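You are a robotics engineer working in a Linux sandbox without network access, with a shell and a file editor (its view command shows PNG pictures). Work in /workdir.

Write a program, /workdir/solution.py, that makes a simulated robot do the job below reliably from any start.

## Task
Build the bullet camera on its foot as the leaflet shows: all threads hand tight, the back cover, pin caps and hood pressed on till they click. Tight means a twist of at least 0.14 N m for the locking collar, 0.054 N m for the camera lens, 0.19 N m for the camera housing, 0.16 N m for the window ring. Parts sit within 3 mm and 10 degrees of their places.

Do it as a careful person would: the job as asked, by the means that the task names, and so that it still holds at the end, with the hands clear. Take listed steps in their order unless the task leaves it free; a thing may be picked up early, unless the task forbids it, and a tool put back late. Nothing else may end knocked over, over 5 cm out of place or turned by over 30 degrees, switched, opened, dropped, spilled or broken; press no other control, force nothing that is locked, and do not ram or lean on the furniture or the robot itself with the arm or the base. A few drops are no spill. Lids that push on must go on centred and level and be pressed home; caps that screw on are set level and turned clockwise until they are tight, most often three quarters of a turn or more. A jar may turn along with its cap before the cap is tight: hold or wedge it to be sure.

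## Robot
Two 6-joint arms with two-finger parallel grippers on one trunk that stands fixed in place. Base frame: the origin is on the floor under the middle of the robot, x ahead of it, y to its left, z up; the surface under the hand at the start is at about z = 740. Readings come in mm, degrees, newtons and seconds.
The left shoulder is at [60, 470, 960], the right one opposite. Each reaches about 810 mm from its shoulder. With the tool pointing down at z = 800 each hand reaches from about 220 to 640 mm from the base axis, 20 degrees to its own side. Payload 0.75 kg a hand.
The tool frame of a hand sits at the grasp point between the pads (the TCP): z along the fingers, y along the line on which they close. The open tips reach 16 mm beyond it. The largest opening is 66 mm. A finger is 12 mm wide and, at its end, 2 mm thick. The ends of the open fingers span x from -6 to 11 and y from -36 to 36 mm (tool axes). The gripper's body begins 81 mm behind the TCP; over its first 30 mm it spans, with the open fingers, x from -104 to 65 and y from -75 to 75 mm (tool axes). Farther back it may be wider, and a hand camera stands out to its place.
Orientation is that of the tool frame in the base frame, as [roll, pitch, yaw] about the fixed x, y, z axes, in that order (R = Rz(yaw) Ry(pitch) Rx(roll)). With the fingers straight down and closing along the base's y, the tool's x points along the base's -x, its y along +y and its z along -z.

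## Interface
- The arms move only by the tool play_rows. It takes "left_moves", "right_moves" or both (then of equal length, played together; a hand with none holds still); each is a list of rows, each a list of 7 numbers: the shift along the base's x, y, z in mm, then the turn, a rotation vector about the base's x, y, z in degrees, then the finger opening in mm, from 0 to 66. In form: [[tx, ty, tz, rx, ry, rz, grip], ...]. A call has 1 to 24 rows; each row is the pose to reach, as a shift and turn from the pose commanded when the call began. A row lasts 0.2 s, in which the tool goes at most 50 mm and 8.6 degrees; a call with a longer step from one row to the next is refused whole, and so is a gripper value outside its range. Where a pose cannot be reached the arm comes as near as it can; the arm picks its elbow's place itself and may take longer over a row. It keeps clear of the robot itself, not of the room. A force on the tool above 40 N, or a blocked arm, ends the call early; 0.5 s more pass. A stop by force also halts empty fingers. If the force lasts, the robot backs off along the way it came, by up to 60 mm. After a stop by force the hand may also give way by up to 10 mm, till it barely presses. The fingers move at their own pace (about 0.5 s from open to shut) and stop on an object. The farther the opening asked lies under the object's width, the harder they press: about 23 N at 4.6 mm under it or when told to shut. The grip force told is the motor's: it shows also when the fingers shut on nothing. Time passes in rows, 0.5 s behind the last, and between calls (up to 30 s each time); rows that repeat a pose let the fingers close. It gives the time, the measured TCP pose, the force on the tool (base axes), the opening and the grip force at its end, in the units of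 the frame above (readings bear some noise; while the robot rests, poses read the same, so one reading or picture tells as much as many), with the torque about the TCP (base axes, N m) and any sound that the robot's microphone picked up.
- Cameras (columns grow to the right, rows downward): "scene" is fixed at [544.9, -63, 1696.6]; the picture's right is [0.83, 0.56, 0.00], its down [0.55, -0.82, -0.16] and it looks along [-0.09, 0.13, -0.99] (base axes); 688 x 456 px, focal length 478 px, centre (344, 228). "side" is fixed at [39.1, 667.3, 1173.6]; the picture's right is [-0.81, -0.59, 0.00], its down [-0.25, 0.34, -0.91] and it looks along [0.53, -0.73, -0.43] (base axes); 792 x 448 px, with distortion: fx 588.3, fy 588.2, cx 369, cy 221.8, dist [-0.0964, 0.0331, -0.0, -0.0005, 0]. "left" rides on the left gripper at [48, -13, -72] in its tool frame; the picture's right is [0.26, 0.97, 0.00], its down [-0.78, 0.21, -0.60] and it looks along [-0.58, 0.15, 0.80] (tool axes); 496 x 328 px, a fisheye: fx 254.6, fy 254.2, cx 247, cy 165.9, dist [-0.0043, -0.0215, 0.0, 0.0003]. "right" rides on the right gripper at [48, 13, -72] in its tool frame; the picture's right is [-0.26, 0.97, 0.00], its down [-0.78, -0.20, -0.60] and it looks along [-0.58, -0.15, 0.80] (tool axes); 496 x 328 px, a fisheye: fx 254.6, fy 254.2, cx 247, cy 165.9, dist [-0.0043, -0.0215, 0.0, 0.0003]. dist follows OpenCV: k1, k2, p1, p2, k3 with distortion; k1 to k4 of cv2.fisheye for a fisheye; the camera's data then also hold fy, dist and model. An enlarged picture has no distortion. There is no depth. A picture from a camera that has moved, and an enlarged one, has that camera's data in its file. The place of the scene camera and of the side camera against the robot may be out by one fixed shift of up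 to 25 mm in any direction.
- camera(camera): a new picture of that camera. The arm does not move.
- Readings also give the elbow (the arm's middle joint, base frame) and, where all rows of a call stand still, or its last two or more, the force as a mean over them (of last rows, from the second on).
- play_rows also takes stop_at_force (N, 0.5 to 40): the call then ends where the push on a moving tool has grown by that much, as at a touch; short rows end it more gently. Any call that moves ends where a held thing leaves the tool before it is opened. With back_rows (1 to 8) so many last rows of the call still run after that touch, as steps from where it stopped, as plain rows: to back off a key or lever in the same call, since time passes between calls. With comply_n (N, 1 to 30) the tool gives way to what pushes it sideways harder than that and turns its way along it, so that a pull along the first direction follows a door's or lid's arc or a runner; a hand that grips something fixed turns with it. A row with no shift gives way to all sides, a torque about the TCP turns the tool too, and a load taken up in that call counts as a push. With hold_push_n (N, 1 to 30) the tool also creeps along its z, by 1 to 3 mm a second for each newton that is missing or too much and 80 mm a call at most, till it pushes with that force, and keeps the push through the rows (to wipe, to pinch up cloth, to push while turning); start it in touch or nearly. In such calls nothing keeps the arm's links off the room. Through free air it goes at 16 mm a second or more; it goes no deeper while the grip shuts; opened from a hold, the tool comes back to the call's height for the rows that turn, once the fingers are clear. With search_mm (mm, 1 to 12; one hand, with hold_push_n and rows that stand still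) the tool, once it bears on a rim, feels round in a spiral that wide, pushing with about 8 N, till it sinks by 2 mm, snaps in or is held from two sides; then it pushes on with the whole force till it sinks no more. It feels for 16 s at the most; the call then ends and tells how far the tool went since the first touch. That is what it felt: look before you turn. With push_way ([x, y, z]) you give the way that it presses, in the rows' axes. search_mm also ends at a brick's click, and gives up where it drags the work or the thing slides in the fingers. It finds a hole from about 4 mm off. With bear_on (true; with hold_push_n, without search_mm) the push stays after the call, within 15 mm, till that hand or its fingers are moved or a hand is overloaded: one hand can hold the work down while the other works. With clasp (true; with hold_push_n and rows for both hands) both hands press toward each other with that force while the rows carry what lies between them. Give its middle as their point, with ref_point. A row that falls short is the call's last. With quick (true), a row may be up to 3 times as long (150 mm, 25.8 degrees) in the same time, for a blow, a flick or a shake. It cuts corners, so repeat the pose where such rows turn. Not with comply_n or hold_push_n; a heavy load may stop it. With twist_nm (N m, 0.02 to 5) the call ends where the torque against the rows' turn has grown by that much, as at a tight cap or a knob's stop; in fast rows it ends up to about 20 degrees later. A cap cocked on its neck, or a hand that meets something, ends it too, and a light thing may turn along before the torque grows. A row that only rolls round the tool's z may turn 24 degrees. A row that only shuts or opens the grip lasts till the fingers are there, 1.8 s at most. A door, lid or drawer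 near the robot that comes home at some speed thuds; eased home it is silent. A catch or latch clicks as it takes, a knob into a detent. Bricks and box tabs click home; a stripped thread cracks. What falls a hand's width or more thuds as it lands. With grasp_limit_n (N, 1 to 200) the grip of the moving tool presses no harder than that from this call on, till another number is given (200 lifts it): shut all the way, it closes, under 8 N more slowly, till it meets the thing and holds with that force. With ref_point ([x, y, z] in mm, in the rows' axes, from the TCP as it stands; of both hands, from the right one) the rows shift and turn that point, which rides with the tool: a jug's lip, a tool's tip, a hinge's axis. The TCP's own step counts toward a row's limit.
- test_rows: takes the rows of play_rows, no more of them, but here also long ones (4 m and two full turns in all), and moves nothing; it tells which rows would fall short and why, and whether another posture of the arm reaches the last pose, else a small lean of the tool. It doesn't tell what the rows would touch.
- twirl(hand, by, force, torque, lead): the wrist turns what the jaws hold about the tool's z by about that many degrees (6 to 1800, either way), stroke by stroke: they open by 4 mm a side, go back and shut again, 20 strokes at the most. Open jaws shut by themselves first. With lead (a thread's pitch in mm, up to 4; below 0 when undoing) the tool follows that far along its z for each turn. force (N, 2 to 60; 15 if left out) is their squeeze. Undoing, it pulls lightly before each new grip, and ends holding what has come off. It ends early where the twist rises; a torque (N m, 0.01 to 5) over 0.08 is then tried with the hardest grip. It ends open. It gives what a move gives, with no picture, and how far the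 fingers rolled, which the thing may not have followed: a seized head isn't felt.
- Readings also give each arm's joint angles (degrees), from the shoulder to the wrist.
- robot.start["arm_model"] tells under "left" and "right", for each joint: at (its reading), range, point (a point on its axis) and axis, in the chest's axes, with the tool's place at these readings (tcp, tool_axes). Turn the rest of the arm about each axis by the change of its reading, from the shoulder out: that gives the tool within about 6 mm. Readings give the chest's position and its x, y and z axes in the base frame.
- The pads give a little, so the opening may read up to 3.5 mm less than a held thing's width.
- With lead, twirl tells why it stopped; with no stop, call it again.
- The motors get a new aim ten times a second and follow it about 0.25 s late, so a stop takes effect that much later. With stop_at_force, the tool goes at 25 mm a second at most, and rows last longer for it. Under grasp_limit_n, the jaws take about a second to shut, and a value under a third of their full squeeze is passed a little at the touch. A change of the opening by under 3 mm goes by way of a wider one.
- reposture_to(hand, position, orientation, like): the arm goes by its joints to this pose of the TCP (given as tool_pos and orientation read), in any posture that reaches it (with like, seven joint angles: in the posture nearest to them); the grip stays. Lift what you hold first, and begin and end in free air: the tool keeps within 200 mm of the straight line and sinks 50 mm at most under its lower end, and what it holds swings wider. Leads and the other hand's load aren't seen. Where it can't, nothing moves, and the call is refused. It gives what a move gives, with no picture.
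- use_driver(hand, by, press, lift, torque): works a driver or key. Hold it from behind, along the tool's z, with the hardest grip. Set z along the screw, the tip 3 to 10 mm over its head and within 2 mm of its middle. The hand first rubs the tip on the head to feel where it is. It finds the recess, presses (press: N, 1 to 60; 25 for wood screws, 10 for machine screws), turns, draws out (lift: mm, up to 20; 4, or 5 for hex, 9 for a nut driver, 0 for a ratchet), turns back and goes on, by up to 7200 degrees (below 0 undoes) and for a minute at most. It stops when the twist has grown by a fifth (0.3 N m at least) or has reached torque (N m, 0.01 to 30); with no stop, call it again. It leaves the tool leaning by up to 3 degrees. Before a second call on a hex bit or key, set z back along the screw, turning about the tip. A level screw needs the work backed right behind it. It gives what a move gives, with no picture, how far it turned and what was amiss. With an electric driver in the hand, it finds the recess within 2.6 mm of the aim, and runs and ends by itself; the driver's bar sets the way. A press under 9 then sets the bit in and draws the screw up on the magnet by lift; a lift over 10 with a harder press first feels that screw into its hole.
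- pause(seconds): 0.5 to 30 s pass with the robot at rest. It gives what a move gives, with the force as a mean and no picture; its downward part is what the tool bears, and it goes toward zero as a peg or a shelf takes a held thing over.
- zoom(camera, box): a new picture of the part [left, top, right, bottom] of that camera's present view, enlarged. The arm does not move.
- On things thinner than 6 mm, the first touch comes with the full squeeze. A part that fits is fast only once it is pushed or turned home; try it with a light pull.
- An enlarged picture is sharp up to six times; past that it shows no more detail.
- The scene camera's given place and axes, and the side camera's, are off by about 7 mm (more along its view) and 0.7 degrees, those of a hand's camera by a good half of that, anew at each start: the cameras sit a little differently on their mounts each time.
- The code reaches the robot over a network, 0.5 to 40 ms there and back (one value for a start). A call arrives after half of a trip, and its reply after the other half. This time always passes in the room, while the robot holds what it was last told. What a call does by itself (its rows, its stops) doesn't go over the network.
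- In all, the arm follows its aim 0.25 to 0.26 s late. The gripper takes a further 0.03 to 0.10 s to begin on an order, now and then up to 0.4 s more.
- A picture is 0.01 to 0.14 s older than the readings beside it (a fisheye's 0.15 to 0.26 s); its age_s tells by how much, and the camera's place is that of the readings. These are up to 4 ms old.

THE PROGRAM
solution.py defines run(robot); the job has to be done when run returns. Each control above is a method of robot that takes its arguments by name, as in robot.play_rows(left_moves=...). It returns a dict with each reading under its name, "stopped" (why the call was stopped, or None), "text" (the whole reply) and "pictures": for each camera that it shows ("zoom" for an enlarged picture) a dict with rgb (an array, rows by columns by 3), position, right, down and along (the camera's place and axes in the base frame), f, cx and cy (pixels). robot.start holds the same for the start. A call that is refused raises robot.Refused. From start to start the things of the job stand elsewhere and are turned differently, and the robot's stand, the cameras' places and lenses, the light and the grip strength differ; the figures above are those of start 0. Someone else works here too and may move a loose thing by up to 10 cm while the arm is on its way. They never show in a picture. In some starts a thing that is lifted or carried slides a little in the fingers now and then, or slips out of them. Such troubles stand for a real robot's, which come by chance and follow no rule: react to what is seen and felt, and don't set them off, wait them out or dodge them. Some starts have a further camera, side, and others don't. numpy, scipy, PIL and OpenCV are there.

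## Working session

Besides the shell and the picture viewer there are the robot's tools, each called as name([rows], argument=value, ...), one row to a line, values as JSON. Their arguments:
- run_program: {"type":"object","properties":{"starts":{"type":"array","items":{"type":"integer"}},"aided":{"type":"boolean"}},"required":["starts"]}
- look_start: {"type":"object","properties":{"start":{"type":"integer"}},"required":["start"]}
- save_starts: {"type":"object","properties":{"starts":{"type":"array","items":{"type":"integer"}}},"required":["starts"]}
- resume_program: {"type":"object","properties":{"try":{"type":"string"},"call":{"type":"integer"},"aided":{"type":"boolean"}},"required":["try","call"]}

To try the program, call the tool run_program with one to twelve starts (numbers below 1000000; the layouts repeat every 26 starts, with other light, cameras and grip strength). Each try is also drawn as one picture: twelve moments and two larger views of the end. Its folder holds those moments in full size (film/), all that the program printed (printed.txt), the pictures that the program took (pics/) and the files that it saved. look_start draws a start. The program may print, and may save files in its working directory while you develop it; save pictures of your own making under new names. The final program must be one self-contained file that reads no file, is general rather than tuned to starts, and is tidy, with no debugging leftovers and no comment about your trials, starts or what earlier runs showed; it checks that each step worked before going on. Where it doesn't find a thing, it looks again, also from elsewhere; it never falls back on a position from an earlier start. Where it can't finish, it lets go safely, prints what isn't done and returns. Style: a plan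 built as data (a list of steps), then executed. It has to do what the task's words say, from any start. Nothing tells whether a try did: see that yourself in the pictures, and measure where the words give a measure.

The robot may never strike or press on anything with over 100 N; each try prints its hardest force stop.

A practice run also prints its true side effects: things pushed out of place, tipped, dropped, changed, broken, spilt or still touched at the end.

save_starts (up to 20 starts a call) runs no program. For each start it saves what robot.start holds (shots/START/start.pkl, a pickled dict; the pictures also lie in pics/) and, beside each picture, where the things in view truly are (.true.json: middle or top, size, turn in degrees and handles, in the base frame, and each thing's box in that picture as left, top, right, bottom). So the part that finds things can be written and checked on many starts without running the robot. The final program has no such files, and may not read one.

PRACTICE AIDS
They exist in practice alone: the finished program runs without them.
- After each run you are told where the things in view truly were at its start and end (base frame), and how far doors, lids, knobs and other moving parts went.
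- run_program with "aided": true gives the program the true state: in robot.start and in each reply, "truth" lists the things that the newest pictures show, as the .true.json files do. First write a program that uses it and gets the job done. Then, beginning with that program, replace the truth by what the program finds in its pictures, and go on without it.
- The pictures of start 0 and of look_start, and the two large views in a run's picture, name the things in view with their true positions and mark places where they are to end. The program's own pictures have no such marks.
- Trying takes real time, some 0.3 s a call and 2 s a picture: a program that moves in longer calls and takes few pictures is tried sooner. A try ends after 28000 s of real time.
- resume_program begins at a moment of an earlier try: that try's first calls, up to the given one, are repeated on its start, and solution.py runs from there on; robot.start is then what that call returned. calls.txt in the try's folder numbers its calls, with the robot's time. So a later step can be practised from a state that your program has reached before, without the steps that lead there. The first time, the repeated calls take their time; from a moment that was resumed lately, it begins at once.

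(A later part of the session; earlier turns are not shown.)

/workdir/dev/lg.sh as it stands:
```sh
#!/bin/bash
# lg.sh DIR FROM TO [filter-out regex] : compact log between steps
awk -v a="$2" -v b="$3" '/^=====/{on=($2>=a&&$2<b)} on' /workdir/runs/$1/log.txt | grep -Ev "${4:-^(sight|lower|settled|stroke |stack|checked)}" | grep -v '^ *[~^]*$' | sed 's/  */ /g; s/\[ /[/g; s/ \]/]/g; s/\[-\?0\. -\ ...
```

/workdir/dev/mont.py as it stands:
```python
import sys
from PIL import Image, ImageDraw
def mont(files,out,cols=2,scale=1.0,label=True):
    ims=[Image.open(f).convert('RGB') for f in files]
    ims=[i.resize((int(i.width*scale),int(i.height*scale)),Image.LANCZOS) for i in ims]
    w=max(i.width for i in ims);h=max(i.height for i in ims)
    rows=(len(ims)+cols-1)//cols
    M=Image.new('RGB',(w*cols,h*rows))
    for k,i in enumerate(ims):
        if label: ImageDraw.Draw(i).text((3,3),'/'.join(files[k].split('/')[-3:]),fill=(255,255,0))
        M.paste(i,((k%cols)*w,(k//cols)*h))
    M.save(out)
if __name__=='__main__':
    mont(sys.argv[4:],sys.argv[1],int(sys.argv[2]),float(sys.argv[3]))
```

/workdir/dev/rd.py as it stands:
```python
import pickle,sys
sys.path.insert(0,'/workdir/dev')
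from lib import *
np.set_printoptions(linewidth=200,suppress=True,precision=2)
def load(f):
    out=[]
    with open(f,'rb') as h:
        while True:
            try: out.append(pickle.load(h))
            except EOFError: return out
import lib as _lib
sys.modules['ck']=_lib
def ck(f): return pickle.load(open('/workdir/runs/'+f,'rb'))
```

```bash
cd /workdir; dev/lg.sh 044_start124 9 11 '^sight|^checked|^swing' | cut -c1-170 | head -110
```

```text
===== 9 lens t 774.5 call 647 cpu 73 real 1106 rss 262
plan lens [-107. -51. 13.] tilt 0 cost 0.4 right lean 15 grasp 15 w 16.0 29.0 LAST t 774.5
seen v88 lens 0.84/0 [0.2 0.3 0.7 -0.1 0.1 -0.] at [-107. -50.4 0.7] tilt 0.1 TRUE -107 -51 0.0 y-34 t0
settled 4 [0.09 0.01 -0.53]
closed 14.6 [-0.33 0.42 -0.52]
stack v89 0.86/293 [0.3 0. 0.7 -0.2 -0.3 0.] at [0.2 -0.5 80.3] tilt 0.3 [0.1 0.7 0.3]
held v89 lens 0.82/235 [-0.7 -0.1 0.5 0.9 -0.7 -0.] at [-2.2 1.2 99.7] tilt 1.2 TRUE -2 1 99.0 y-163 t2
settled 1 [-0.22 0.26 -0.52]
settled 3 [-0.09 0.25 0.53]
lower 0 [-0.76 -0.02 3.87] [-12.6 -11.6 0.9]
lower 0 [0.29 0.82 1.56] [-11.2 -9.7 0.9]
lower 0 [-0.2 0.45 1.48] [8.2 6.4 -0.7]
lower 1 [0.55 -0.41 0.48] [13.3 13.5 1.5]
stack v91 0.87/261 [-0.3 0. 0.7 0.3 0.8 0.] at [0.3 -0.7 80.3] tilt 0.9 [0.9 -0.5 -0.2]
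held v91 lens 0.86/214 [0. -0.2 -0.3 -0.4 0.8 0.] at [0.7 -0.9 87.4] tilt 0.5 TRUE 1 -1 87.0 y-163 t2
inserted [0.33 -0.23 2.96 -0.17 -0.3 -0.07]
stack v93 0.90/242 [1. -0.5 0.7 -0.2 -0.3 -0.] at [0.2 -0.7 80.3] tilt 0.3 [0.5 0.2 -0.3]
placed v93 lens 0.91/261 [-0.4 0.1 1. -0.5 -0.6 0.] at [0.2 -0.9 87.5] tilt 0.7 TRUE 1 0 87.0 y-163 t0
strokes right 25 100.0 30.0
stack v95 0.84/261 [0.4 0.6 0.4 -0.1 -0.2 -0.] at [1. -0.3 80.] tilt 0.2 [-0.6 -0. 0.1]
placed v95 lens 0.91/261 [-0.2 -0.1 0.4 -0.6 -0.4 0.] at [1.2 -0.7 87.2] tilt 1.1 TRUE 1 0 87.0 y-163 t0
thread 2.99 0 0
settled 0 [-0.91 -0.29 -0.42]
settled 0 [0.14 0.19 0.87]
settled 0 [0.77 0.33 0.72]
settled 0 [0.54 -0.27 0.]
settled 0 [-0.8 0.55 0.45]
stack v97 0.83/263 [-0.4 -0.3 0.6 -0.1 -0.2 -0.] at [0.8 -0.7 80.2] tilt 0.2 [-0.5 0.2 -0.1]
placed v97 lens 0.90/248 [-0.1 -0.1 -0.4 -0.7 -0.6 0.] at [0.9 -0.9 86.4] tilt 0.9 TRUE 0 -1 86.0 y-148 t0
thread 2.01 0 0
settled 0 [1.18 -0.28 -0.1]
settled 0 [-0.43 0.45 -0.52]
settled 0 [-0.87 -0.75 0.56]
settled 0 [0.96 0.45 -0.09]
settled 0 [-0.07 0.34 0.89]
stack v99 0.84/249 [-0.7 0.4 0.5 -0.1 -0.2 -0.] at [0.3 -0.4 80.1] tilt 0.2 [-0.3 0.1 0.]
placed v99 lens 0.88/245 [-0.2 0.2 -0.5 -0.1 -0.1 -0.] at [0.3 -0.4 85.3] tilt 0.2 TRUE 0 0 85.0 y-133 t0
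thread 1.01 0 0
settled 1 [-0.17 -0.98 0.03]
settled 0 [-0.21 0.22 0.16]
settled 0 [-0.13 -0.47 -0.27]
settled 0 [-0.74 -0.1 -0.1]
settled 0 [-0.02 0.15 1.07]
stack v101 0.91/236 [-0.2 0.3 0.7 -0.1 -0.2 -0.] at [0.3 -0.3 80.3] tilt 0.2 [-0.2 0.3 -0.1]
placed v101 lens 0.92/240 [-0.1 0.1 -0.2 -0.2 -0.3 0.] at [0.4 -0.4 84.6] tilt 0.4 TRUE 0 0 84.0 y-117 t0
thread 0.08 0 0
settled 0 [0.61 0.95 -0.38]
settled 0 [-0.26 -0.26 -0.1]
STOPPED stopped in row 3 (right hand): the torque grew by the amount asked; the commanded pose is now the measured one
settled 8 [0.27 -0.27 0.03]
STOPPED stopped in row 3 (right hand): the torque grew by the amount asked; the commanded pose is now the measured one
stack v103 0.88/224 [-0.2 -0.4 0.6 -0.1 -0.2 -0.] at [0.4 -0.8 80.2] tilt 0.2 [-0.3 0.6 0.1]
placed v103 lens 0.90/240 [-0.2 0.1 0.4 -0.2 -0.1 0.] at [0.4 -0.8 84.3] tilt 0.2 TRUE 0 0 84.0 y-167 t0
thread -0.1 0 2
===== 10 infrared t 1026.9 call 836 cpu 78 real 1572 rss 262
plan infrared [-135. 155. 12.] tilt 0 cost 1.9 right lean 25 grasp 25 w 44.6 58.0 LAST t 1026.9
seen v105 infrared 0.83/0 [-0.3 -0.3 0.2 0.1 -0.2 -0.] at [-135.3 154.7 8.2] tilt 0.2 TRUE -135 155 7.5 y0 t0
settled 3 [0.54 0.49 0.63]
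closed 43.6 [1.57 0.66 2.31]
stack v106 0.85/124 [0.1 1.2 -0.4 -0.1 0.2 0.2] at [0.7 0.3 29.6] tilt 0.2 [-0. -0.5 1.]
held v106 infrared 0.62/315 [0.7 1.1 2.6 -0.4 -1.2 -0.9] at [2.6 -2.1 123.2] tilt 1.4 TRUE 2 -2 122.5 y1 t3
stack v108 0.86/147 [-0.2 -0.2 -0.3 -0.2 0.2 0.] at [0.4 -0. 29.7] tilt 0.3 [-0.4 0.4 1.1]
held v108 infrared 0.62/319 [-0.1 0.1 -0.2 -0.4 -2.3 0.9] at [0.6 4.3 121.6] tilt 2.2 TRUE 0 4 121.5 y2 t1
stack v110 0.80/111 [0.2 0.7 -0.5 -0.1 0.2 -0.] at [0.6 0.6 29.5] tilt 0.2 [0.2 -1.1 0.8]
held v110 infrared 0.69/318 [0.4 0.3 -0.3 0.2 0.3 -0.3] at [1.6 0.2 119.5] tilt 0.6 TRUE 1 -1 119.5 y1 t1
settled 0 [0.8 -0.54 3.13]
settled 4 [0.03 -0.49 0.03]
lower 0 [0.15 -0.12 14.85] [-13.6 -9.1 0.6]
lower 0 [2. 1.07 14.33] [5.3 3.7 5.7]
lower 0 [1.34 0.49 14.26] [5.1 4.5 2.4]
lower 1 [0.39 0.36 14.07] [-5.4 -2.2 1.2]
lower 2 [2.46 1.21 14.33] [-12.5 -10.2 1.3]
lower 3 [-1.69 0.98 13.77] [-0.2 -0.1 -2.5]
lower 4 [1.57 2.39 14.22] [5.8 3. 3.4]
lower 5 [-1.55 -1.53 11.59] [14.5 11.5 -3.7]
lower 0 [1.97 0.44 11.44] [2.4 1.5 2.9]
lower 1 [-0.65 -1.59 10.47] [-8.2 -6.7 -2.2]
lower 0 [0.15 0.35 8.22] [6.6 3.8 1.]
lower 0 [0.82 1.15 6.73] [-13.9 -9.2 1.3]
lower 0 [0.84 1.37 6.74] [7.9 5.9 3.7]
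lower 1 [0.58 -0.97 7.17] [-11.1 -7.3 -0.6]
lower 2 [1.71 0.86 7.84] [4.4 2. 0.6]
lower 3 [0.07 -1.39 6.57] [7.1 5.3 -1.8]
lower 4 [1.67 -0.14 3.72] [8.1 5. 2.2]
lower 0 [1.65 -0. 2.4] [12.1 7.2 4.]
lower 0 [1.84 0.23 2.18] [10. 5.5 5.4]
lower 1 [1.41 0.19 2.21] [7.9 4.2 1.8]
lower 2 [0.78 0.01 2.4] [5.8 3.1 0.4]
lower 3 [-0.29 -0.08 2.82] [8.5 7.3 0.2]
lower 4 [0.65 0.13 2.22] [-11.7 -8.5 3.9]
lower 5 [0.45 0.13 2.31] [8.5 5.3 -0.2]
lower 6 [0.78 0.34 2.11] [-11.6 -8.1 5.4]
lower 7 [0.63 0.35 2.23] [-1.5 -1.5 2.]
lower 8 [0.91 0.49 2.02] [10.3 6.5 3.7]
stack v112 0.85/432 [0. -0.6 -0.2 -0.3 0.1 -1.6] at [0.5 -0.1 29.8] tilt 0.3 [-1. 0.7 0.9]
held v112 infrared 0.74/235 [-0.3 -0.5 0.4 -14.7 7.5 0.7] at [1.8 1. 97.3] tilt 16.6 TRUE 2 2 97.5 y2 t17
inserted [1.11 0.78 5.04 -14.27 7.94 1.72]
stack v114 0.83/420 [-0.1 0.3 -0.1 -0.1 -0.1 -0.4] at [0.3 0.1 29.9] tilt 0.1 [-1.2 1.3 1.4]
placed v114 infrared 0.21/315 [-0.4 -0.1 10.2 -1. 0.4 -0.1] at [0. -0. 102.6] tilt 1.1 TRUE 2 1 97.5 y3 t15
TROUBLE the infrared is not where it was put 
stack v116 0.85/356 [0.1 -0.3 0.1 -0.2 0. 0.4] at [0.5 -0.2 30.1] tilt 0.2 [-0.7 0.5 0.9]
placed v116 infrared 0.22/366 [-0.3 -0.1 10.2 -0. 0.2 -2.] at [0.2 -0.5 102.6] tilt 0.2 TRUE 2 1 97.5 y3 t15
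stack v118 0.86/325 [0. 0.5 -0. -0.2 -0.1 -0.1] at [0.5 0.1 30.] tilt 0.2 [-1. 0.3 1.1]
placed v118 infrared 0.23/365 [-1. -0.2 6.8 0.2 0.7 -0.3] at [-0.4 -0.2 101.8] tilt 0.7 TRUE 2 1 97.5 y3 t15
TROUBLE no infrared is in sight 
stack v120 0.86/334 [-0.1 -0. 0.3 -0.2 -0.1 0.2] at [0.5 0. 30.3] tilt 0.2 [-0.7 0.4 0.6]
placed v120 infrared 0.26/309 [-0. 0.2 -0.2 -1.9 0.8 0.3] at [0.5 0.1 94.8] tilt 2.0 TRUE 2 1 97.5 y3 t15
TROUBLE no infrared is in sight 
stack v122 0.83/337 [-0.4 -0. 0.4 -0.3 -0. 0.] at [0.1 -0.2 30.4] tilt 0.3 [-1.1 1.5 1.1]
placed v122 infrared 0.27/366 [-0.7 0.1 7.2 0.1 0.4 0.6] at [-0.5 -0.2 102.2] tilt 0.4 TRUE 2 1 97.5 y3 t15
```

```bash
cd /workdir; python dev/mont.py /tmp/a.png 4 0.55 runs/044_start148/v036_*.jpg runs/044_start148/v037_*.jpg runs/044_start148/v062_*.jpg runs/044_start148/v063_*.jpg runs/044_start124/v112_*.jpg runs/044_start124/v113_*.jpg runs/044_start124/v114_*.jpg runs/044_start124/v115_*.jpg; dev/lg.sh 044_start107 11 14 '^sight|^checked|^swing|^settled' | cut -c1-150 | head -62; for d in runs/044_start*; do echo $d $(grep -c 'HEARD.*snap' $d/log.txt) $(grep 'HEARD' $d/log.txt | grep -v snap | tr '\n' ' '); done
```

```text
===== 11 cap t 1117.1 call 891 cpu 80 real 1766 rss 255
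plan cap [81. -203. 6.] tilt 0 cost 5.0 right lean 35 grasp 35 w 9.0 22.0 LAST t 1117.1
seen v122 cap 0.95/0 [-0.4 0.4 -0.1 0.3 -0.3 0.] at [80.9 -202.2 0.] tilt 0.5 TRUE 80 -202 0.0 y-100 t0
closed 7.8 [1.86 0.52 1.12]
stack v123 0.80/307 [0.2 -0.9 0.5 0. -0.1 -0.] at [0.1 -1.3 30.5] tilt 0.1 [-1.5 1.9 0.4]
held v123 cap 0.62/103 [-0.1 1.4 3.4 -0.7 0.4 -0.] at [-2.1 -15.4 116.4] tilt 0.8 TRUE -1 -15 116.0 y-91 t1
lower 0 [-1.8 -0.92 6.18] [20.7 14.8 -1.3]
lower 0 [-0.41 0.59 2.5] [-16.2 -10.9 1.2]
lower 0 [-0.2 1.24 0.1] [-12.2 -8.2 2.6]
stack v125 0.74/486 [0.1 0.3 0.2 -0. -0. 0.3] at [0.2 -1. 30.2] tilt 0.0 [-1.2 1.2 1.1]
held v125 cap 0.66/71 [0.5 0.7 -0.3 0.6 0.1 -0.] at [0.3 -17.3 96.3] tilt 1.2 TRUE 0 -17 96.0 y-90 t1
inserted [0.4 0.7 1.63 -0.3 1.15 0.12]
stack v127 0.80/427 [-0. -0. 0.5 -0. 0. 0.3] at [0.2 -1.1 30.5] tilt 0.0 [-1.5 1.3 0.7]
placed v127 cap 0.84/140 [0. 0.4 -0.3 0.2 0.2 0.] at [0. -17.7 96.2] tilt 0.3 TRUE 0 -17 96.0 y-90 t0
stack v129 0.74/238 [0.4 0.5 -0.1 -0.2 -0.2 -0.2] at [0.5 -0.6 29.9] tilt 0.3 [-0. -0.2 0.4]
placed v129 cap 0.92/168 [-0.4 -0.2 0.7 -0.2 -1.1 -0.] at [-0. -17.6 96.4] tilt 0.9 TRUE 0 -17 96.0 y-90 t0
lower 0 [-0.36 0.13 1.94] [14.7 -14.5 -1.1]
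lower 0 [0.05 -0.4 1.32] [15.5 -14.1 -0.1]
lower 0 [-0.18 -0.28 1.42] [14. -13. -1.3]
lower 1 [-0.22 -0.22 1.31] [15.8 -15.6 0.4]
press 3 [-0.63 -0.27 0.02] [3.2 -4.3 6.4] []
press 6 [-0.53 -0.07 -0.28] [1.6 -1.6 7.2] []
HEARD snap
press 9 [-0.54 -0.09 -1.17] [-0.5 0.3 9.3] ['snap']
stack v131 0.66/284 [-0.5 0. 0.4 -0. -0.2 -0.2] at [0.2 -0.6 30.4] tilt 0.2 [-1.1 -1.4 0.9]
placed v131 cap 0.79/163 [-0.5 0.2 -1.2 -0.1 0. 0.] at [-0.6 -17.7 95.2] tilt 0.6 TRUE 0 -17 95.0 y-90 t0
===== 12 cap t 1191.2 call 957 cpu 89 real 1869 rss 255
plan cap [9. -312. -5.] tilt 90 cost 19.6 right lean 0 grasp 90 w 9.0 22.0 to [-132. -71. 4.] t90 t 1191.2
seen v133 cap 0.83/0 [0.3 0.9 0.1 0.1 0. 0.7] at [9.4 -304.7 -5.2] tilt 89.7 TRUE 8 -310 -12.0 y-91 t88
closed 7.6 [-1.05 0.03 -0.25]
held v134 cap 0.69/70 [-0.3 0.3 1.6 -0. -0.6 -0.4] at [-130.2 -70.5 22.6] tilt 90.9 TRUE -137 -70 17.0 y180 t89
lower 0 [-0.29 -0.24 1.81] [-10. -11.2 2.8]
lower 0 [-0.08 0.09 1.74] [-9.7 -11.9 5.4]
lower 1 [0.02 0.19 1.74] [-9.9 -11. 3.5]
lower 2 [0.32 0.39 1.74] [-9.1 -12.4 5.6]
lower 3 [0.23 0.27 1.84] [-4.9 -5.9 2.]
inspected v135 cap 0.56/0 at [-132. -69.4 4.1] tilt 91.2 TRUE -137 -70 -2.0 y180 t90
plan cap [-138. -69. 4.] tilt 91 cost 11.9 left lean 36 grasp 55 w 9.0 22.0 LAST t 1248.0
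seen v137 cap 0.77/0 [0. 0.4 -0.6 0. 0.6 -0.2] at [-132. -69. 3.5] tilt 90.6 TRUE -137 -70 -2.0 y180 t90
closed 7.6 [-0.41 -0.8 0.34]
stack v138 0.77/206 [-0.9 -0.4 -0.2 -0.3 0.1 0.6] at [-0.6 -1.1 29.8] tilt 0.3 [-1.4 -2. 2.1]
held v138 cap 0.54/127 [0.4 -0.5 -1.4 -0.2 -1. 0.1] at [3.2 17.4 112.3] tilt 1.1 TRUE 4 19 112.0 y-105 t1
lower 0 [0.01 0.2 3.99] [2.7 -1.4 3.9]
lower 0 [-0.11 0.26 2.22] [2.6 -1.4 4.9]
lower 0 [0.35 0.56 -0.87] [2.9 -0.7 2.6]
stack v140 0.65/422 [0. 1.3 0.2 0.2 -0.5 -0.2] at [-0.6 0.1 30.2] tilt 0.5 [-0.8 -2. 1.6]
held v140 cap 0.84/91 [0.1 -0.4 0. -0.5 -0.4 0.] at [-1.2 15.5 96.1] tilt 1.9 TRUE -1 17 96.0 y-104 t2
inserted [-0.28 -1.35 1.35 -1.04 -1.3 -0.2]
stack v142 0.67/260 [-0.1 0. 0.1 0.1 -0.3 -0.1] at [-0.5 0.3 30.1] tilt 0.3 [-1.2 -2.6 1.8]
placed v142 cap 0.66/136 [0. -1.3 -0.5 0.2 -0.2 -0.] at [-0.1 16. 96.] tilt 0.3 TRUE 1 17 96.0 y-105 t0
stack v144 0.68/288 [0.3 -0.7 -0.3 0.1 -0.2 -0.] at [-0.1 -0.4 29.7] tilt 0.2 [-1.6 -1.8 2.]
placed v144 cap 0.84/128 [0.6 0.3 -0.9 -0.4 -1. 0.] at [1.3 15.9 95.] tilt 0.9 TRUE 1 17 96.0 y-105 t0
HEARD snap
lower 0 [1.44 -0.69 2.94] [-13.6 12.9 1.]
lower 0 [1.61 -0.81 2.73] [12. -12.5 3.5]
lower 0 [0.33 0.15 2.94] [13.7 -15.2 0.]
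lower 0 [0.73 -0.09 2.72] [11.7 -12.6 3.]
lower 0 [0.45 0.18 2.71] [13.3 -12.4 3.3]
lower 1 [0.81 -0.08 2.58] [11.2 -8.7 5.6]
stack v146 0.67/321 [0.1 -0.1 0.1 0.1 -0.2 0.2] at [0.2 -0.4 30.1] tilt 0.2 [-1.4 -1.6 1.4]
placed v146 cap 0.78/134 [-0.5 -0.1 0.2 -0.2 -0.3 0.] at [1.3 15.9 95.5] tilt 1.1 TRUE 1 17 96.0 y-105 t0
===== 13 housing t 1312.5 call 1046 cpu 106 real 2027 rss 255
runs/044_start105 4
runs/044_start107 4
runs/044_start108 4
runs/044_start110 4
runs/044_start114 4
runs/044_start119 4
runs/044_start121 4
runs/044_start122 4
runs/044_start124 1
runs/044_start131 4
runs/044_start134 4
runs/044_start148 1
```

```bash
cd /workdir; for s in 122 110; do echo "== $s"; grep -v '^sight\|^checked\|^swing' runs/044_start$s/log.txt | grep -B14 -A3 'TROUBLE' | cut -c1-170 | head -64; done
```

```text
== 122
settled 1 [ 0.84 -0.92  1.09]
settled 4 [ 0.21 -0.01  0.06]
lower 0 [-0.05 -0.31 12.09] [5.5 4.2 1.8]
lower 0 [0.8  0.35 9.43] [1.7 1.5 4. ]
lower 0 [0.46 0.45 7.62] [2.  0.8 4.6]
lower 0 [0.16 0.3  4.22] [0.9 1.5 3.9]
lower 0 [0.4  0.13 1.12] [1.5 1.  3.9]
lower 0 [-0.17  0.18 -0.19] [1.2 1.3 4.1]
stack v85  0.84/517 [-0.4 -0.3 -0.1  0.1 -0.2 -0.4] at [ 0.3 -0.5 29.9] tilt 0.2 [-0.7  1.   1.2]
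held v85 spacer 0.79/92 [-1.3 -1.   1.1 -3.1  3.5 -0. ] at [ -0.5 -18.3  90.1] tilt 4.3 TRUE 0 -18 89.5 y100 t1
inserted [-0.65 -0.72  8.97 -3.19  3.14  0.74]
stack v87  0.84/478 [ 0.3  0.1  0.4  0.  -0.3  0.1] at [ 0.7 -0.3 30.4] tilt 0.3 [-1.   0.9  0.7]
placed v87 spacer 0.81/145 [-0.4  0.1  0.3 -0.4 -0.5  0. ] at [  0.5 -17.2  81.5] tilt 0.6 TRUE 1 -17 81.5 y99 t0
===== 8 spacer t 840.2 call 704 cpu 100 real 1129 rss 259
TROUBLE no hand can take the spacer 
plan spacer [138. -90.  -5.] tilt 90 cost 26.2 right lean 35 grasp -121 w 9 24.0 to [-165.   81.    5.] t90 t 926.1
seen v89 spacer 0.84/0 [-0.7  1.6  0.2 -0.7  1.4  0.1] at [131.9 -91.2  -4.5] tilt 91.8 TRUE 136 -90 -11.5 y-153 t90
settled 2 [0.13 0.13 2.06]
lower 0 [0.97 0.28 4.92] [3.8 2.2 2.2]
lower 0 [ 0.42 -0.21  2.56] [3.2 0.8 3.6]
lower 0 [-0.19  0.15  0.2 ] [-14.3  -9.9   3.9]
settled 1 [ 0.23 -0.26  0.52]
closed 7.9 [0.29 0.04 0.63]
held v90 spacer 0.67/12 [ 1.2 -0.9 -1.2 -0.1 -0.1 -0.1] at [-160.2   85.5   35.1] tilt 90.5 TRUE -162 87 33.5 y-35 t97
STOPPED stopped in row 2 (right hand): the force on the tool passed its limit at 40 N (the readings are from after the stop); the commanded pose is now the measured one
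TROUBLE the right arm was stopped 
held v91 spacer 0.78/41 [-0.1 -0.6  1.1 -3.6 -3.7 -0.2] at [-169.2   78.2   13.5] tilt 95.1 TRUE -170 82 11.5 y-45 t96
lower 0 [-1.34 -0.37  1.76] [1.9 4.  2.4]
lower 0 [-0.47 -0.21  0.82] [-9.9 -9.2  3.8]
== 110
inspected v5 spacer 0.65/0 [0. 0. 0. 0. 0. 0.] at [ -53.1 -312.2   -5.3] tilt 88.6 TRUE -50 -307 -11.5 y-122 t90
missing []
===== 0 collar t 157.1 call 100 cpu 47 real 280 rss 258
plan spacer [ -50. -307.   -5.] tilt 89 cost 26.3 right lean 5 grasp -93 w 9 24.0 to [-157.  -26.    4.] t89 t 157.1
seen v7 spacer 0.86/0 [ 0.2  0.4  0.1  0.4 -0.2 -0.6] at [ -52.9 -311.8   -5.2] tilt 88.1 TRUE -50 -307 -11.5 y-122 t90
settled 4 [-0.12 -0.28  2.32]
lower 0 [ 1.76 -0.05  6.65] [-10.3  -2.3   3. ]
lower 0 [1.16 0.75 4.96] [ 4.8  0.5 -0.1]
lower 0 [1.56 0.6  4.5 ] [5.2 1.5 9.6]
lower 0 [1.6  0.59 4.52] [4.6 1.  9.5]
lower 1 [1.3  0.69 4.62] [7.1 2.9 4.9]
lower 2 [1.45 0.68 4.55] [6.8 3.  8.4]
lower 3 [1.22 0.7  4.65] [3.9 2.  3.2]
STOPPED stopped in row 2 (right hand): the force on the tool passed its limit at 40 N (the readings are from after the stop); the commanded pose is now the measured one
TROUBLE the right arm was stopped 
plan collar [-214. -156.    5.] tilt 42 cost 2.2 right lean 7 grasp 35 w 29.8 43.0 LAST t 259.4
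seen v8 collar 0.81/0 [ 0.  -0.6  0.5  0.2  0.7  0.1] at [-210.1 -156.6    0.6] tilt 41.0 TRUE -214 -157 -2.0 y-15 t41
settled 2 [0.23 0.11 0.51]
```

View /tmp/a.png

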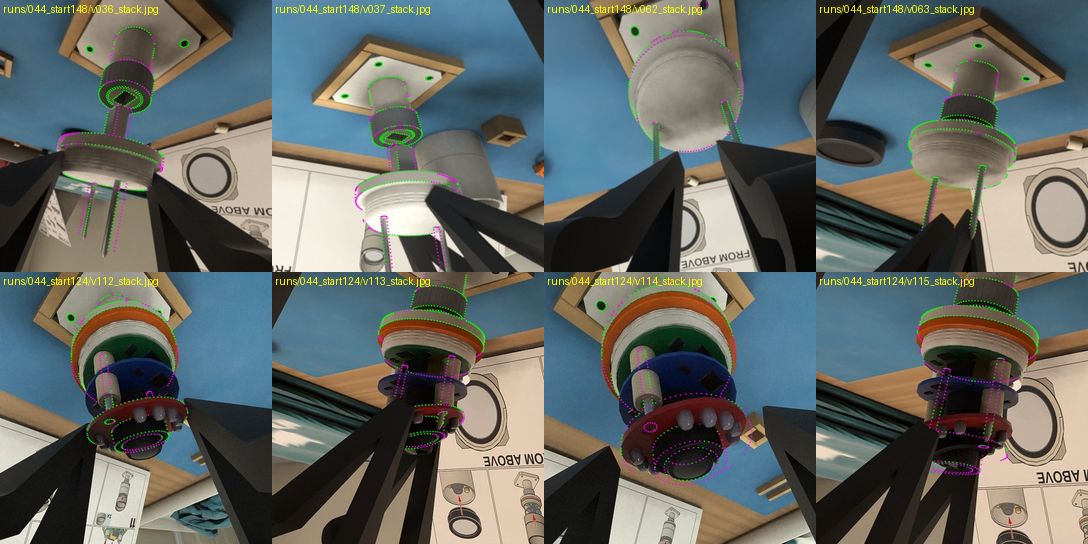

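```bash
cd /workdir; cat dev/calls.py; cat src/c_parts.py | sed -n 1,109p
```

```text
import sys; sys.path.insert(0,"/workdir/dev")
from rd import *
np.set_printoptions(linewidth=220,suppress=True)
def calls(d): return load(f'/workdir/runs/{d}/calls.pkl')
def stops(d): return [(n,r['stopped'][:60]) for n,name,kw,r in calls(d) if r.get('stopped')]
def show(d,hand,a,b,ref=None):
    for n,name,kw,r in calls(d):
        if a<=n<=b and name=='play_rows' and hand+'_moves' in kw:
            rows=np.array(kw[hand+'_moves']); p=np.array(r[hand+'_tool_pos']); ref=p if ref is None else ref; j=np.array(r[hand+'_joint angles'])[[0,1,3,4,5,6]]
            print(n,'t%.0f'%r['time'],len(rows),rows[-1].round(1),'pos',(p-ref).round(1),'w',r[hand+'_grip_width'],'F',np.array(r[hand+'_force']).round(),'Mz',r[hand+'_moment'][2],'q',j,(r['stopped'] or '')[:18],r.get('heard') or '')
if __name__=='__main__':
    if len(sys.argv)==2: print(*stops(sys.argv[1]),sep='\n')
    else: show(sys.argv[1],sys.argv[2],int(sys.argv[3]),int(sys.argv[4]))
# ---------------------------------------------------------------- the kit
# A part's frame has z along its axis, from its lowest face up. The kit's frame lies on the mat
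# under the foot, with x towards the leaflet.

CREASE, HIDDEN = "crease", "hidden"
PINS = ((0, -17), (0, 17))
MAT = (-210, 110), (-300, 300)
TABLE = -10.0
LETTERING = (-200, 0), (8, 80)              # the middle and half the size of the mat's lettering, which looks like spacers
SEAM = 20.2                                 # where a thin line runs round the housing


def tube(r, z0, z1, bore=0.0, mark=()):
    return [(bore, z0), (r, z0), (r, z1, *mark), (bore, z1, *mark)]


def foot_shape():
    s = Shape().box((-28, 28), (-28, 28), (0, 7), edges=False)
    s.lathe([(0, 7), (12, 7), (12, 29.7), (9.9, 30, HIDDEN), (9.9, 40.5, HIDDEN), (9.4, 42, CREASE), (0, 42)])
    corners = [(4.3, 6.3, 42), (-4.3, 6.3, 42), (-4.3, -6.3, 42), (4.3, -6.3, 42)]
    for i, at in enumerate(itertools.product((-20, 20), repeat=2)):
        s.circle(2.25, 7.2, at).line(corners[i - 1], corners[i])
    return s


def cover_shape():
    s = Shape().box((-4, 4), (-6, 6), (0, 25))
    s.lathe([(0, 25), (27.8, 25), (27.8, 25.3, HIDDEN), (28, 25.4), (28, 30, CREASE), (24.7, 30, HIDDEN), (24.7, 39), (23, 41), (0, 41)])
    for at in PINS:
        s.lathe([(0, 41), (1.5, 41), (1.5, 73.5), (0.5, 76), (0, 76)], at)
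    return s


def board_shape():
    s = Shape().lathe(tube(22.3, 0, 1.6))
    for at in PINS:
        s.circle(1.95, 1.6, at)
    return s


def power_shape():
    s = board_shape().box((-9, 9), (-7, 7), (1.6, 10.1))
    for x in (-5.7, 5.7):
        s.line((x, -7, 10.3), (x, 7, 10.3))
    return s


def infrared_shape():
    s = board_shape().lathe([(9, 1.6), (12, 1.6, CREASE), (12, 8.6, CREASE), (9, 8.6, CREASE)])
    for a in np.radians([middle + off for middle in (0, 180) for off in (-50, -25, 0, 25, 50)]):
        s.lathe([(*corner, HIDDEN) for corner in tube(2.5, 1.6, 7)], (17 * np.cos(a), 17 * np.sin(a)))
    return s


def hood_shape():
    s = Shape().lathe([(28.7, 0), (31.25, 0), (31.25, 28.5), (25.65, 28.5, CREASE), (25.65, 26.3), (28.7, 26.3, HIDDEN)])
    arc = np.radians(np.linspace(-84, 84, 9))
    rim = np.c_[np.cos(arc), np.sin(arc), 0 * arc]
    top = 32.8, 40.3, 44.3, 46.6, 47.2, 46.6, 44.3, 40.3, 32.8
    for i in range(8):
        s.block([r * rim[j] + UP * z for r in (28.9, 31.2) for j in (i, i + 1) for z in (28.5, top[j] - 0.1)])
        for r, side in ((31.4, 1), (28.7, -1)):
            s.line(*(r * rim[j] + UP * top[j] for j in (i, i + 1)), (side * unit(rim[i] + rim[i + 1]), UP))
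    return s


def kit_shape():
    s = Shape(2.5).box(*MAT, (TABLE, 0), edges=False)
    corners = [(MAT[0][i], MAT[1][j], 0) for i, j in ((0, 0), (1, 0), (1, 1), (0, 1))]
    for i in range(4):
        s.line(corners[i - 1], corners[i])
    for (x, y), (a, b), height in NESTS:
        s.box((x - a, x + a), (y - b, y + b), (0, height))
    for y in (223, 247):
        s.box((14, 76), (y - 3, y + 3), (0, 8))
    return s


def stands_shape():
    s = Shape()
    for kind in BOARDS:
        s.lathe(tube(20, 0, 8), STANDS[kind][:2])
    return s


HOLES = Shape(0.5).circle(1.95, 1.6, PINS[0]).circle(1.95, 1.6, PINS[1])
BOARDS = ("power", "sensor", "infrared")
STANDS = {"seal": (45, 231, 8), "power": (-45, 235, 8), "sensor": (-135, 235, 8), "infrared": (-135, 155, 8)}
NESTS = (((0, 0), (36.5, 36.5), 7.2), ((20, 125), (10.2, 12.2), 14.0), ((-75, -85), (12.2, 12.2), 5.2))

SHAPES = {
    "kit": kit_shape(),
    "stands": stands_shape(),
    "foot": foot_shape(),
    "collar": Shape().lathe([(10.3, 0), (14.9, 0), (14.9, 12, CREASE), (10.3, 12, CREASE)]),
    "cover": cover_shape(),
    "seal": Shape().lathe(tube(28, 0, 4, 25.2)),
    "power": power_shape(),
    "sensor": board_shape().lathe([(6.3, 1.6), (9, 1.6, CREASE), (9, 9.6, CREASE), (7.1, 10, CREASE)]),
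    "infrared": infrared_shape(),
    "spacer": Shape(0.8).lathe([(1.95, 0), (4.65, 0), (4.65, 10.7, CREASE), (2.6, 11, HIDDEN), (1.95, 10.3, CREASE)]),
    "cap": Shape(0.8).lathe([(0, 0), (4.45, 0), (4.45, 11.1, CREASE), (3.6, 12), (0, 12)]).ring(4.45, 8.5)
    .circle(1.95, 0, faces=((0, -1), (0, -1))),
    "lens": Shape(1).lathe([(0, 0), (5.9, 0), (5.9, 6, HIDDEN), (8, 6), (8, 25), (7, 26), (0, 26)]).ring(8.1, 13.2, 14.4),
    "housing": Shape(2).lathe([(25, 0), (28, 0), (28, 53.4, CREASE), (27.4, 54), (26, 54, HIDDEN), (25, 53, CREASE)]),
    "window": Shape().lathe([(0, 0), (24.5, 0), (24.5, 7, HIDDEN), (28, 7), (28, 15.5, CREASE), (27.5, 16),
                             (21.2, 16, CREASE), (21.2, 14, CREASE), (0, 14)]),
    "hood": hood_shape(),
}
```

```bash
cd /workdir; python dev/calls.py 044_start122 | grep -v torque; python dev/calls.py 044_start110 | grep -v torque; n=$(python dev/calls.py 044_start122 | grep -v torque | head -1 | tr -d '(' | cut -d, -f1); python dev/calls.py 044_start122 right $((n-6)) $((n+1)) | cut -c1-200; n=$(python dev/calls.py 044_start110 | grep -v torque | head -1 | tr -d '(' | cut -d, -f1); python dev/calls.py 044_start110 right $((n-9)) $((n)) | cut -c1-200; dev/lg.sh 044_start108 2 3 '^sight|^checked|^stack|^lower|settled' | cut -c1-150 | head -60
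```

```text
(785, 'stopped in row 2 (right hand): the force on the tool passed ')
(119, 'stopped in row 2 (right hand): the force on the tool passed ')
779 t954 24 [-132.    86.7  107.5   52.5   33.9  -97.8    0. ] pos [0. 0. 0.] w 7.9 F [1. 0. 2.] Mz 0.1 q [ 40.   50.5  40.4   2.6  75.  -35.8]  
780 t959 24 [-159.7   74.8 -134.1   -9.2   53.7 -100.     0. ] pos [-160.8   77.7 -118.2] w 7.9 F [-10. -10.  13.] Mz -1.53 q [46.9 60.3 49.1 32.6 77.  69.6]  
781 t960 1 [0. 0. 0. 0. 0. 0. 0.] pos [-160.5   78.1 -118.3] w 7.9 F [-10.  -8.  13.] Mz -1.36 q [46.9 60.3 49.1 32.6 76.9 69.4]  
784 t961 3 [ -5.1  -4.3 -25.9  -0.2   0.3   1.1   0. ] pos [-158.4   81.6 -121.2] w 7.9 F [-7. -3. 30.] Mz -3.1 q [47.1 60.2 49.6 32.5 74.9 68.4]  
785 t962 2 [3.4 1.7 1.1 0.  0.  0.  0. ] pos [-159.3   84.3 -117.9] w 7.9 F [6. 6. 2.] Mz -0.55 q [47.3 60.5 48.5 32.5 75.8 68.8] stopped in row 2 ( 
786 t964 7 [ -7.  -15.1 -23.4   3.3  -0.5 -10.2   0. ] pos [-171.1   68.3 -139.9] w 7.9 F [-9. -8.  5.] Mz 0.05 q [46.7 52.8 69.6 39.5 58.2 65.1]  
110 t175 2 [ 2.  -3.  -6.2  0.   0.   0.  24. ] pos [0. 0. 0.] w 23.8 F [-10.  -2.   3.] Mz -0.07 q [14.  42.7 82.9  3.9 55.  99. ]  
111 t176 2 [-5.2  2.2 -0.9  0.   0.   0.  24. ] pos [-0.7  0.9 -1.7] w 23.8 F [ 5.  0. -0.] Mz 0.16 q [14.2 42.7 83.4  3.9 54.2 99. ]  
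112 t177 2 [-0.5 -4.3 -6.3  0.   0.   0.  24. ] pos [-0.4  0.8 -2.2] w 24.2 F [ 5.  2. 10.] Mz 0.0 q [14.1 42.6 83.7  4.  53.7 99. ]  
113 t178 2 [-1.   1.7 -1.3  0.   0.   0.  24. ] pos [-0.4  0.8 -2.2] w 24.2 F [ 5.  1. 10.] Mz 0.03 q [14.1 42.6 83.8  4.  53.5 99. ]  
114 t179 2 [ 1.2 -2.4  4.5  0.   0.   0.  24. ] pos [-0.7  0.9 -2.1] w 23.8 F [7. 3. 5.] Mz -0.09 q [14.1 42.5 83.9  4.1 53.5 98.9]  
115 t180 2 [-1.4 -0.5 -3.1  0.   0.   0.  24. ] pos [-0.6  0.9 -2.2] w 24.0 F [7. 3. 8.] Mz -0.1 q [14.1 42.5 84.   4.1 53.3 98.8]  
116 t181 2 [ 0.6 -0.1  4.5  0.   0.   0.  24. ] pos [-0.8  0.9 -2.1] w 23.5 F [4. 2. 3.] Mz -0.07 q [14.1 42.5 84.   4.2 53.4 98.8]  
117 t182 2 [ -0.9   2.8 -11.4   0.    0.    0.   24. ] pos [-0.1  0.8 -2.4] w 24.8 F [ 0.  0. 18.] Mz 0.07 q [14.1 42.4 84.1  4.2 53.  98.8]  
118 t183 2 [-1.3 -1.2 -6.4  0.   0.   0.  24. ] pos [ 0.   0.8 -2.4] w 25.0 F [-2. -2. 24.] Mz 0.06 q [14.1 42.2 84.5  4.2 52.4 98.8]  
119 t184 2 [ -6.    2.2 -14.4   0.    0.    0.   24. ] pos [ -1.4   0.  -10.5] w 23.8 F [-7. -2.  2.] Mz 0.01 q [14.  42.6 85.7  4.3 50.3 98.8] stopped in row 2 ( 
===== 2 seal t 523.4 call 345 cpu 80 real 755 rss 263
plan seal [45. 231. 10.] tilt 0 cost 2.6 left lean 15 grasp 15 w 56.0 66.0 LAST t 523.4
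seen v41 seal 0.95/0 [0.4 0.3 0.1 0.3 0.2 0.] at [45.4 231.3 8.1] tilt 0.3 TRUE 45 231 8.0 y0 t0
closed 54.1 [-0.19 -0.18 -0.93]
held v42 seal 0.78/325 [-0.8 0.4 3.1 -5.2 4. -0.3] at [-2.4 -1.6 79.1] tilt 6.5 TRUE -2 -2 79.0 y-30 t7
held v44 seal 0.95/316 [-0.4 0.1 0.3 -0.3 0.2 -0.1] at [0.3 -1.3 76.7] tilt 0.4 TRUE 1 -1 76.0 y-31 t0
held v46 seal 0.96/310 [-0. 0. 0.2 0.2 0.3 0.] at [0.3 -1.5 66.7] tilt 0.8 TRUE 1 -2 66.0 y-30 t1
inserted [0.07 -0.99 10.16 0.56 0.6 -0.11]
held v48 seal 0.94/311 [0. -0. -0.1 0. 0. 0.] at [-1. 0.3 74.1] tilt 0.6 TRUE -1 0 74.0 y-30 t1
held v50 seal 0.97/310 [0. 0. 0. 0.2 0.2 0.] at [0.1 -1.3 67.1] tilt 1.7 TRUE 0 -2 67.0 y-30 t2
inserted [-0.27 -1. 10.66 1.45 1.09 -0.02]
held v52 seal 0.96/315 [-0. -0. -0. -0.1 0. -0.] at [-0.3 -1.5 75.1] tilt 0.1 TRUE 0 -2 75.0 y-30 t0
held v54 seal 0.97/314 [0.1 -0. -0.1 0.3 0.3 0.1] at [0.7 -1.2 67.] tilt 1.6 TRUE 1 -2 67.0 y-30 t2
inserted [0.14 -0.98 10.5 1.18 1.32 0.01]
held v56 seal 0.95/315 [-0.1 0. 0. -0.1 0. -0.] at [1. -1.3 75.9] tilt 0.1 TRUE 2 -1 75.0 y-30 t0
held v58 seal 0.94/305 [0. 0. 0.1 0.1 0.1 0.] at [0.4 -2.2 66.8] tilt 0.6 TRUE 1 -2 66.0 y-29 t1
inserted [-0.12 -1.59 10.22 0.48 0.56 -0.02]
held v60 seal 0.96/313 at [0.9 -1. 75.3] tilt 0.5 TRUE 1 -1 75.0 y-30 t1
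held v62 seal 0.95/307 [0.1 -0. -0.1 0. 0. -0.] at [1.1 -2.6 66.8] tilt 0.5 TRUE 1 -3 67.0 y-29 t1
inserted [0.51 -1.28 10.32 -0.32 -0.31 0.19]
held v64 seal 0.93/316 [-0. -0. -0.1 -0.1 0. -0.] at [0.4 -0.9 76.2] tilt 0.2 TRUE 1 -1 76.0 y-30 t0
held v66 seal 0.95/308 [0.1 0. 0.1 0.1 -0. 0.] at [1.2 -0.2 67.1] tilt 0.7 TRUE 1 0 67.0 y-29 t1
inserted [0.65 0.48 10.65 0.67 0.44 0.38]
held v68 seal 0.96/312 [-0.1 0. 0. -0.1 0.1 -0.] at [0.8 -0.3 75.4] tilt 0.4 TRUE 1 -1 75.0 y-29 t0
held v70 seal 0.95/310 [0.1 -0. -0. 0. -0. -0.] at [0.9 -1.9 66.8] tilt 0.3 TRUE 1 -2 66.0 y-29 t0
inserted [0.43 -1.4 10.4 -0.01 -0.23 -0.08]
TROUBLE the seal does not go in 
held v72 seal 0.97/212 [0.6 -0. -0.5 0.2 -0.1 0.] at [44.9 234.8 29.8] tilt 0.6 TRUE 45 234 29.0 y-9 t1
found spacer q0.82 [-191. -267. 5.] t0 y0 TRUE -190 -266 -0.5 y138 t0
plan seal [46. 230. 10.] tilt 0 cost 2.6 left lean 15 grasp 15 w 56.0 66.0 LAST t 794.6
seen v73 seal 0.95/0 [0.2 -1.1 0.4 0.2 0.1 0.] at [46.7 229.1 8.4] tilt 0.2 TRUE 47 228 8.0 y-9 t0
closed 54.4 [0.16 -1.36 -0.06]
held v74 seal 0.94/332 [-0.8 0.6 3.2 -3.3 2.5 0.1] at [-3.1 -2.4 79.] tilt 4.3 TRUE -3 -3 79.0 y-49 t4
held v76 seal 0.92/330 [0. 0. -0. -0.1 0. -0.] at [1.7 -0.6 76.8] tilt 0.2 TRUE 2 -1 77.0 y-49 t0
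held v78 seal 0.87/263 [-0.1 0.1 0.3 1.6 2.3 0.1] at [0.8 -1.1 64.8] tilt 3.0 TRUE 1 -2 64.0 y-48 t3
inserted [0.14 -0.48 8.02 1.83 2.48 0.29]
placed v80 seal 0.85/146 [-0.3 -0.1 0.3 -0.4 0.9 0.] at [0.4 -0.7 56.3] tilt 1.0 TRUE 1 -1 56.0 y-48 t0
```

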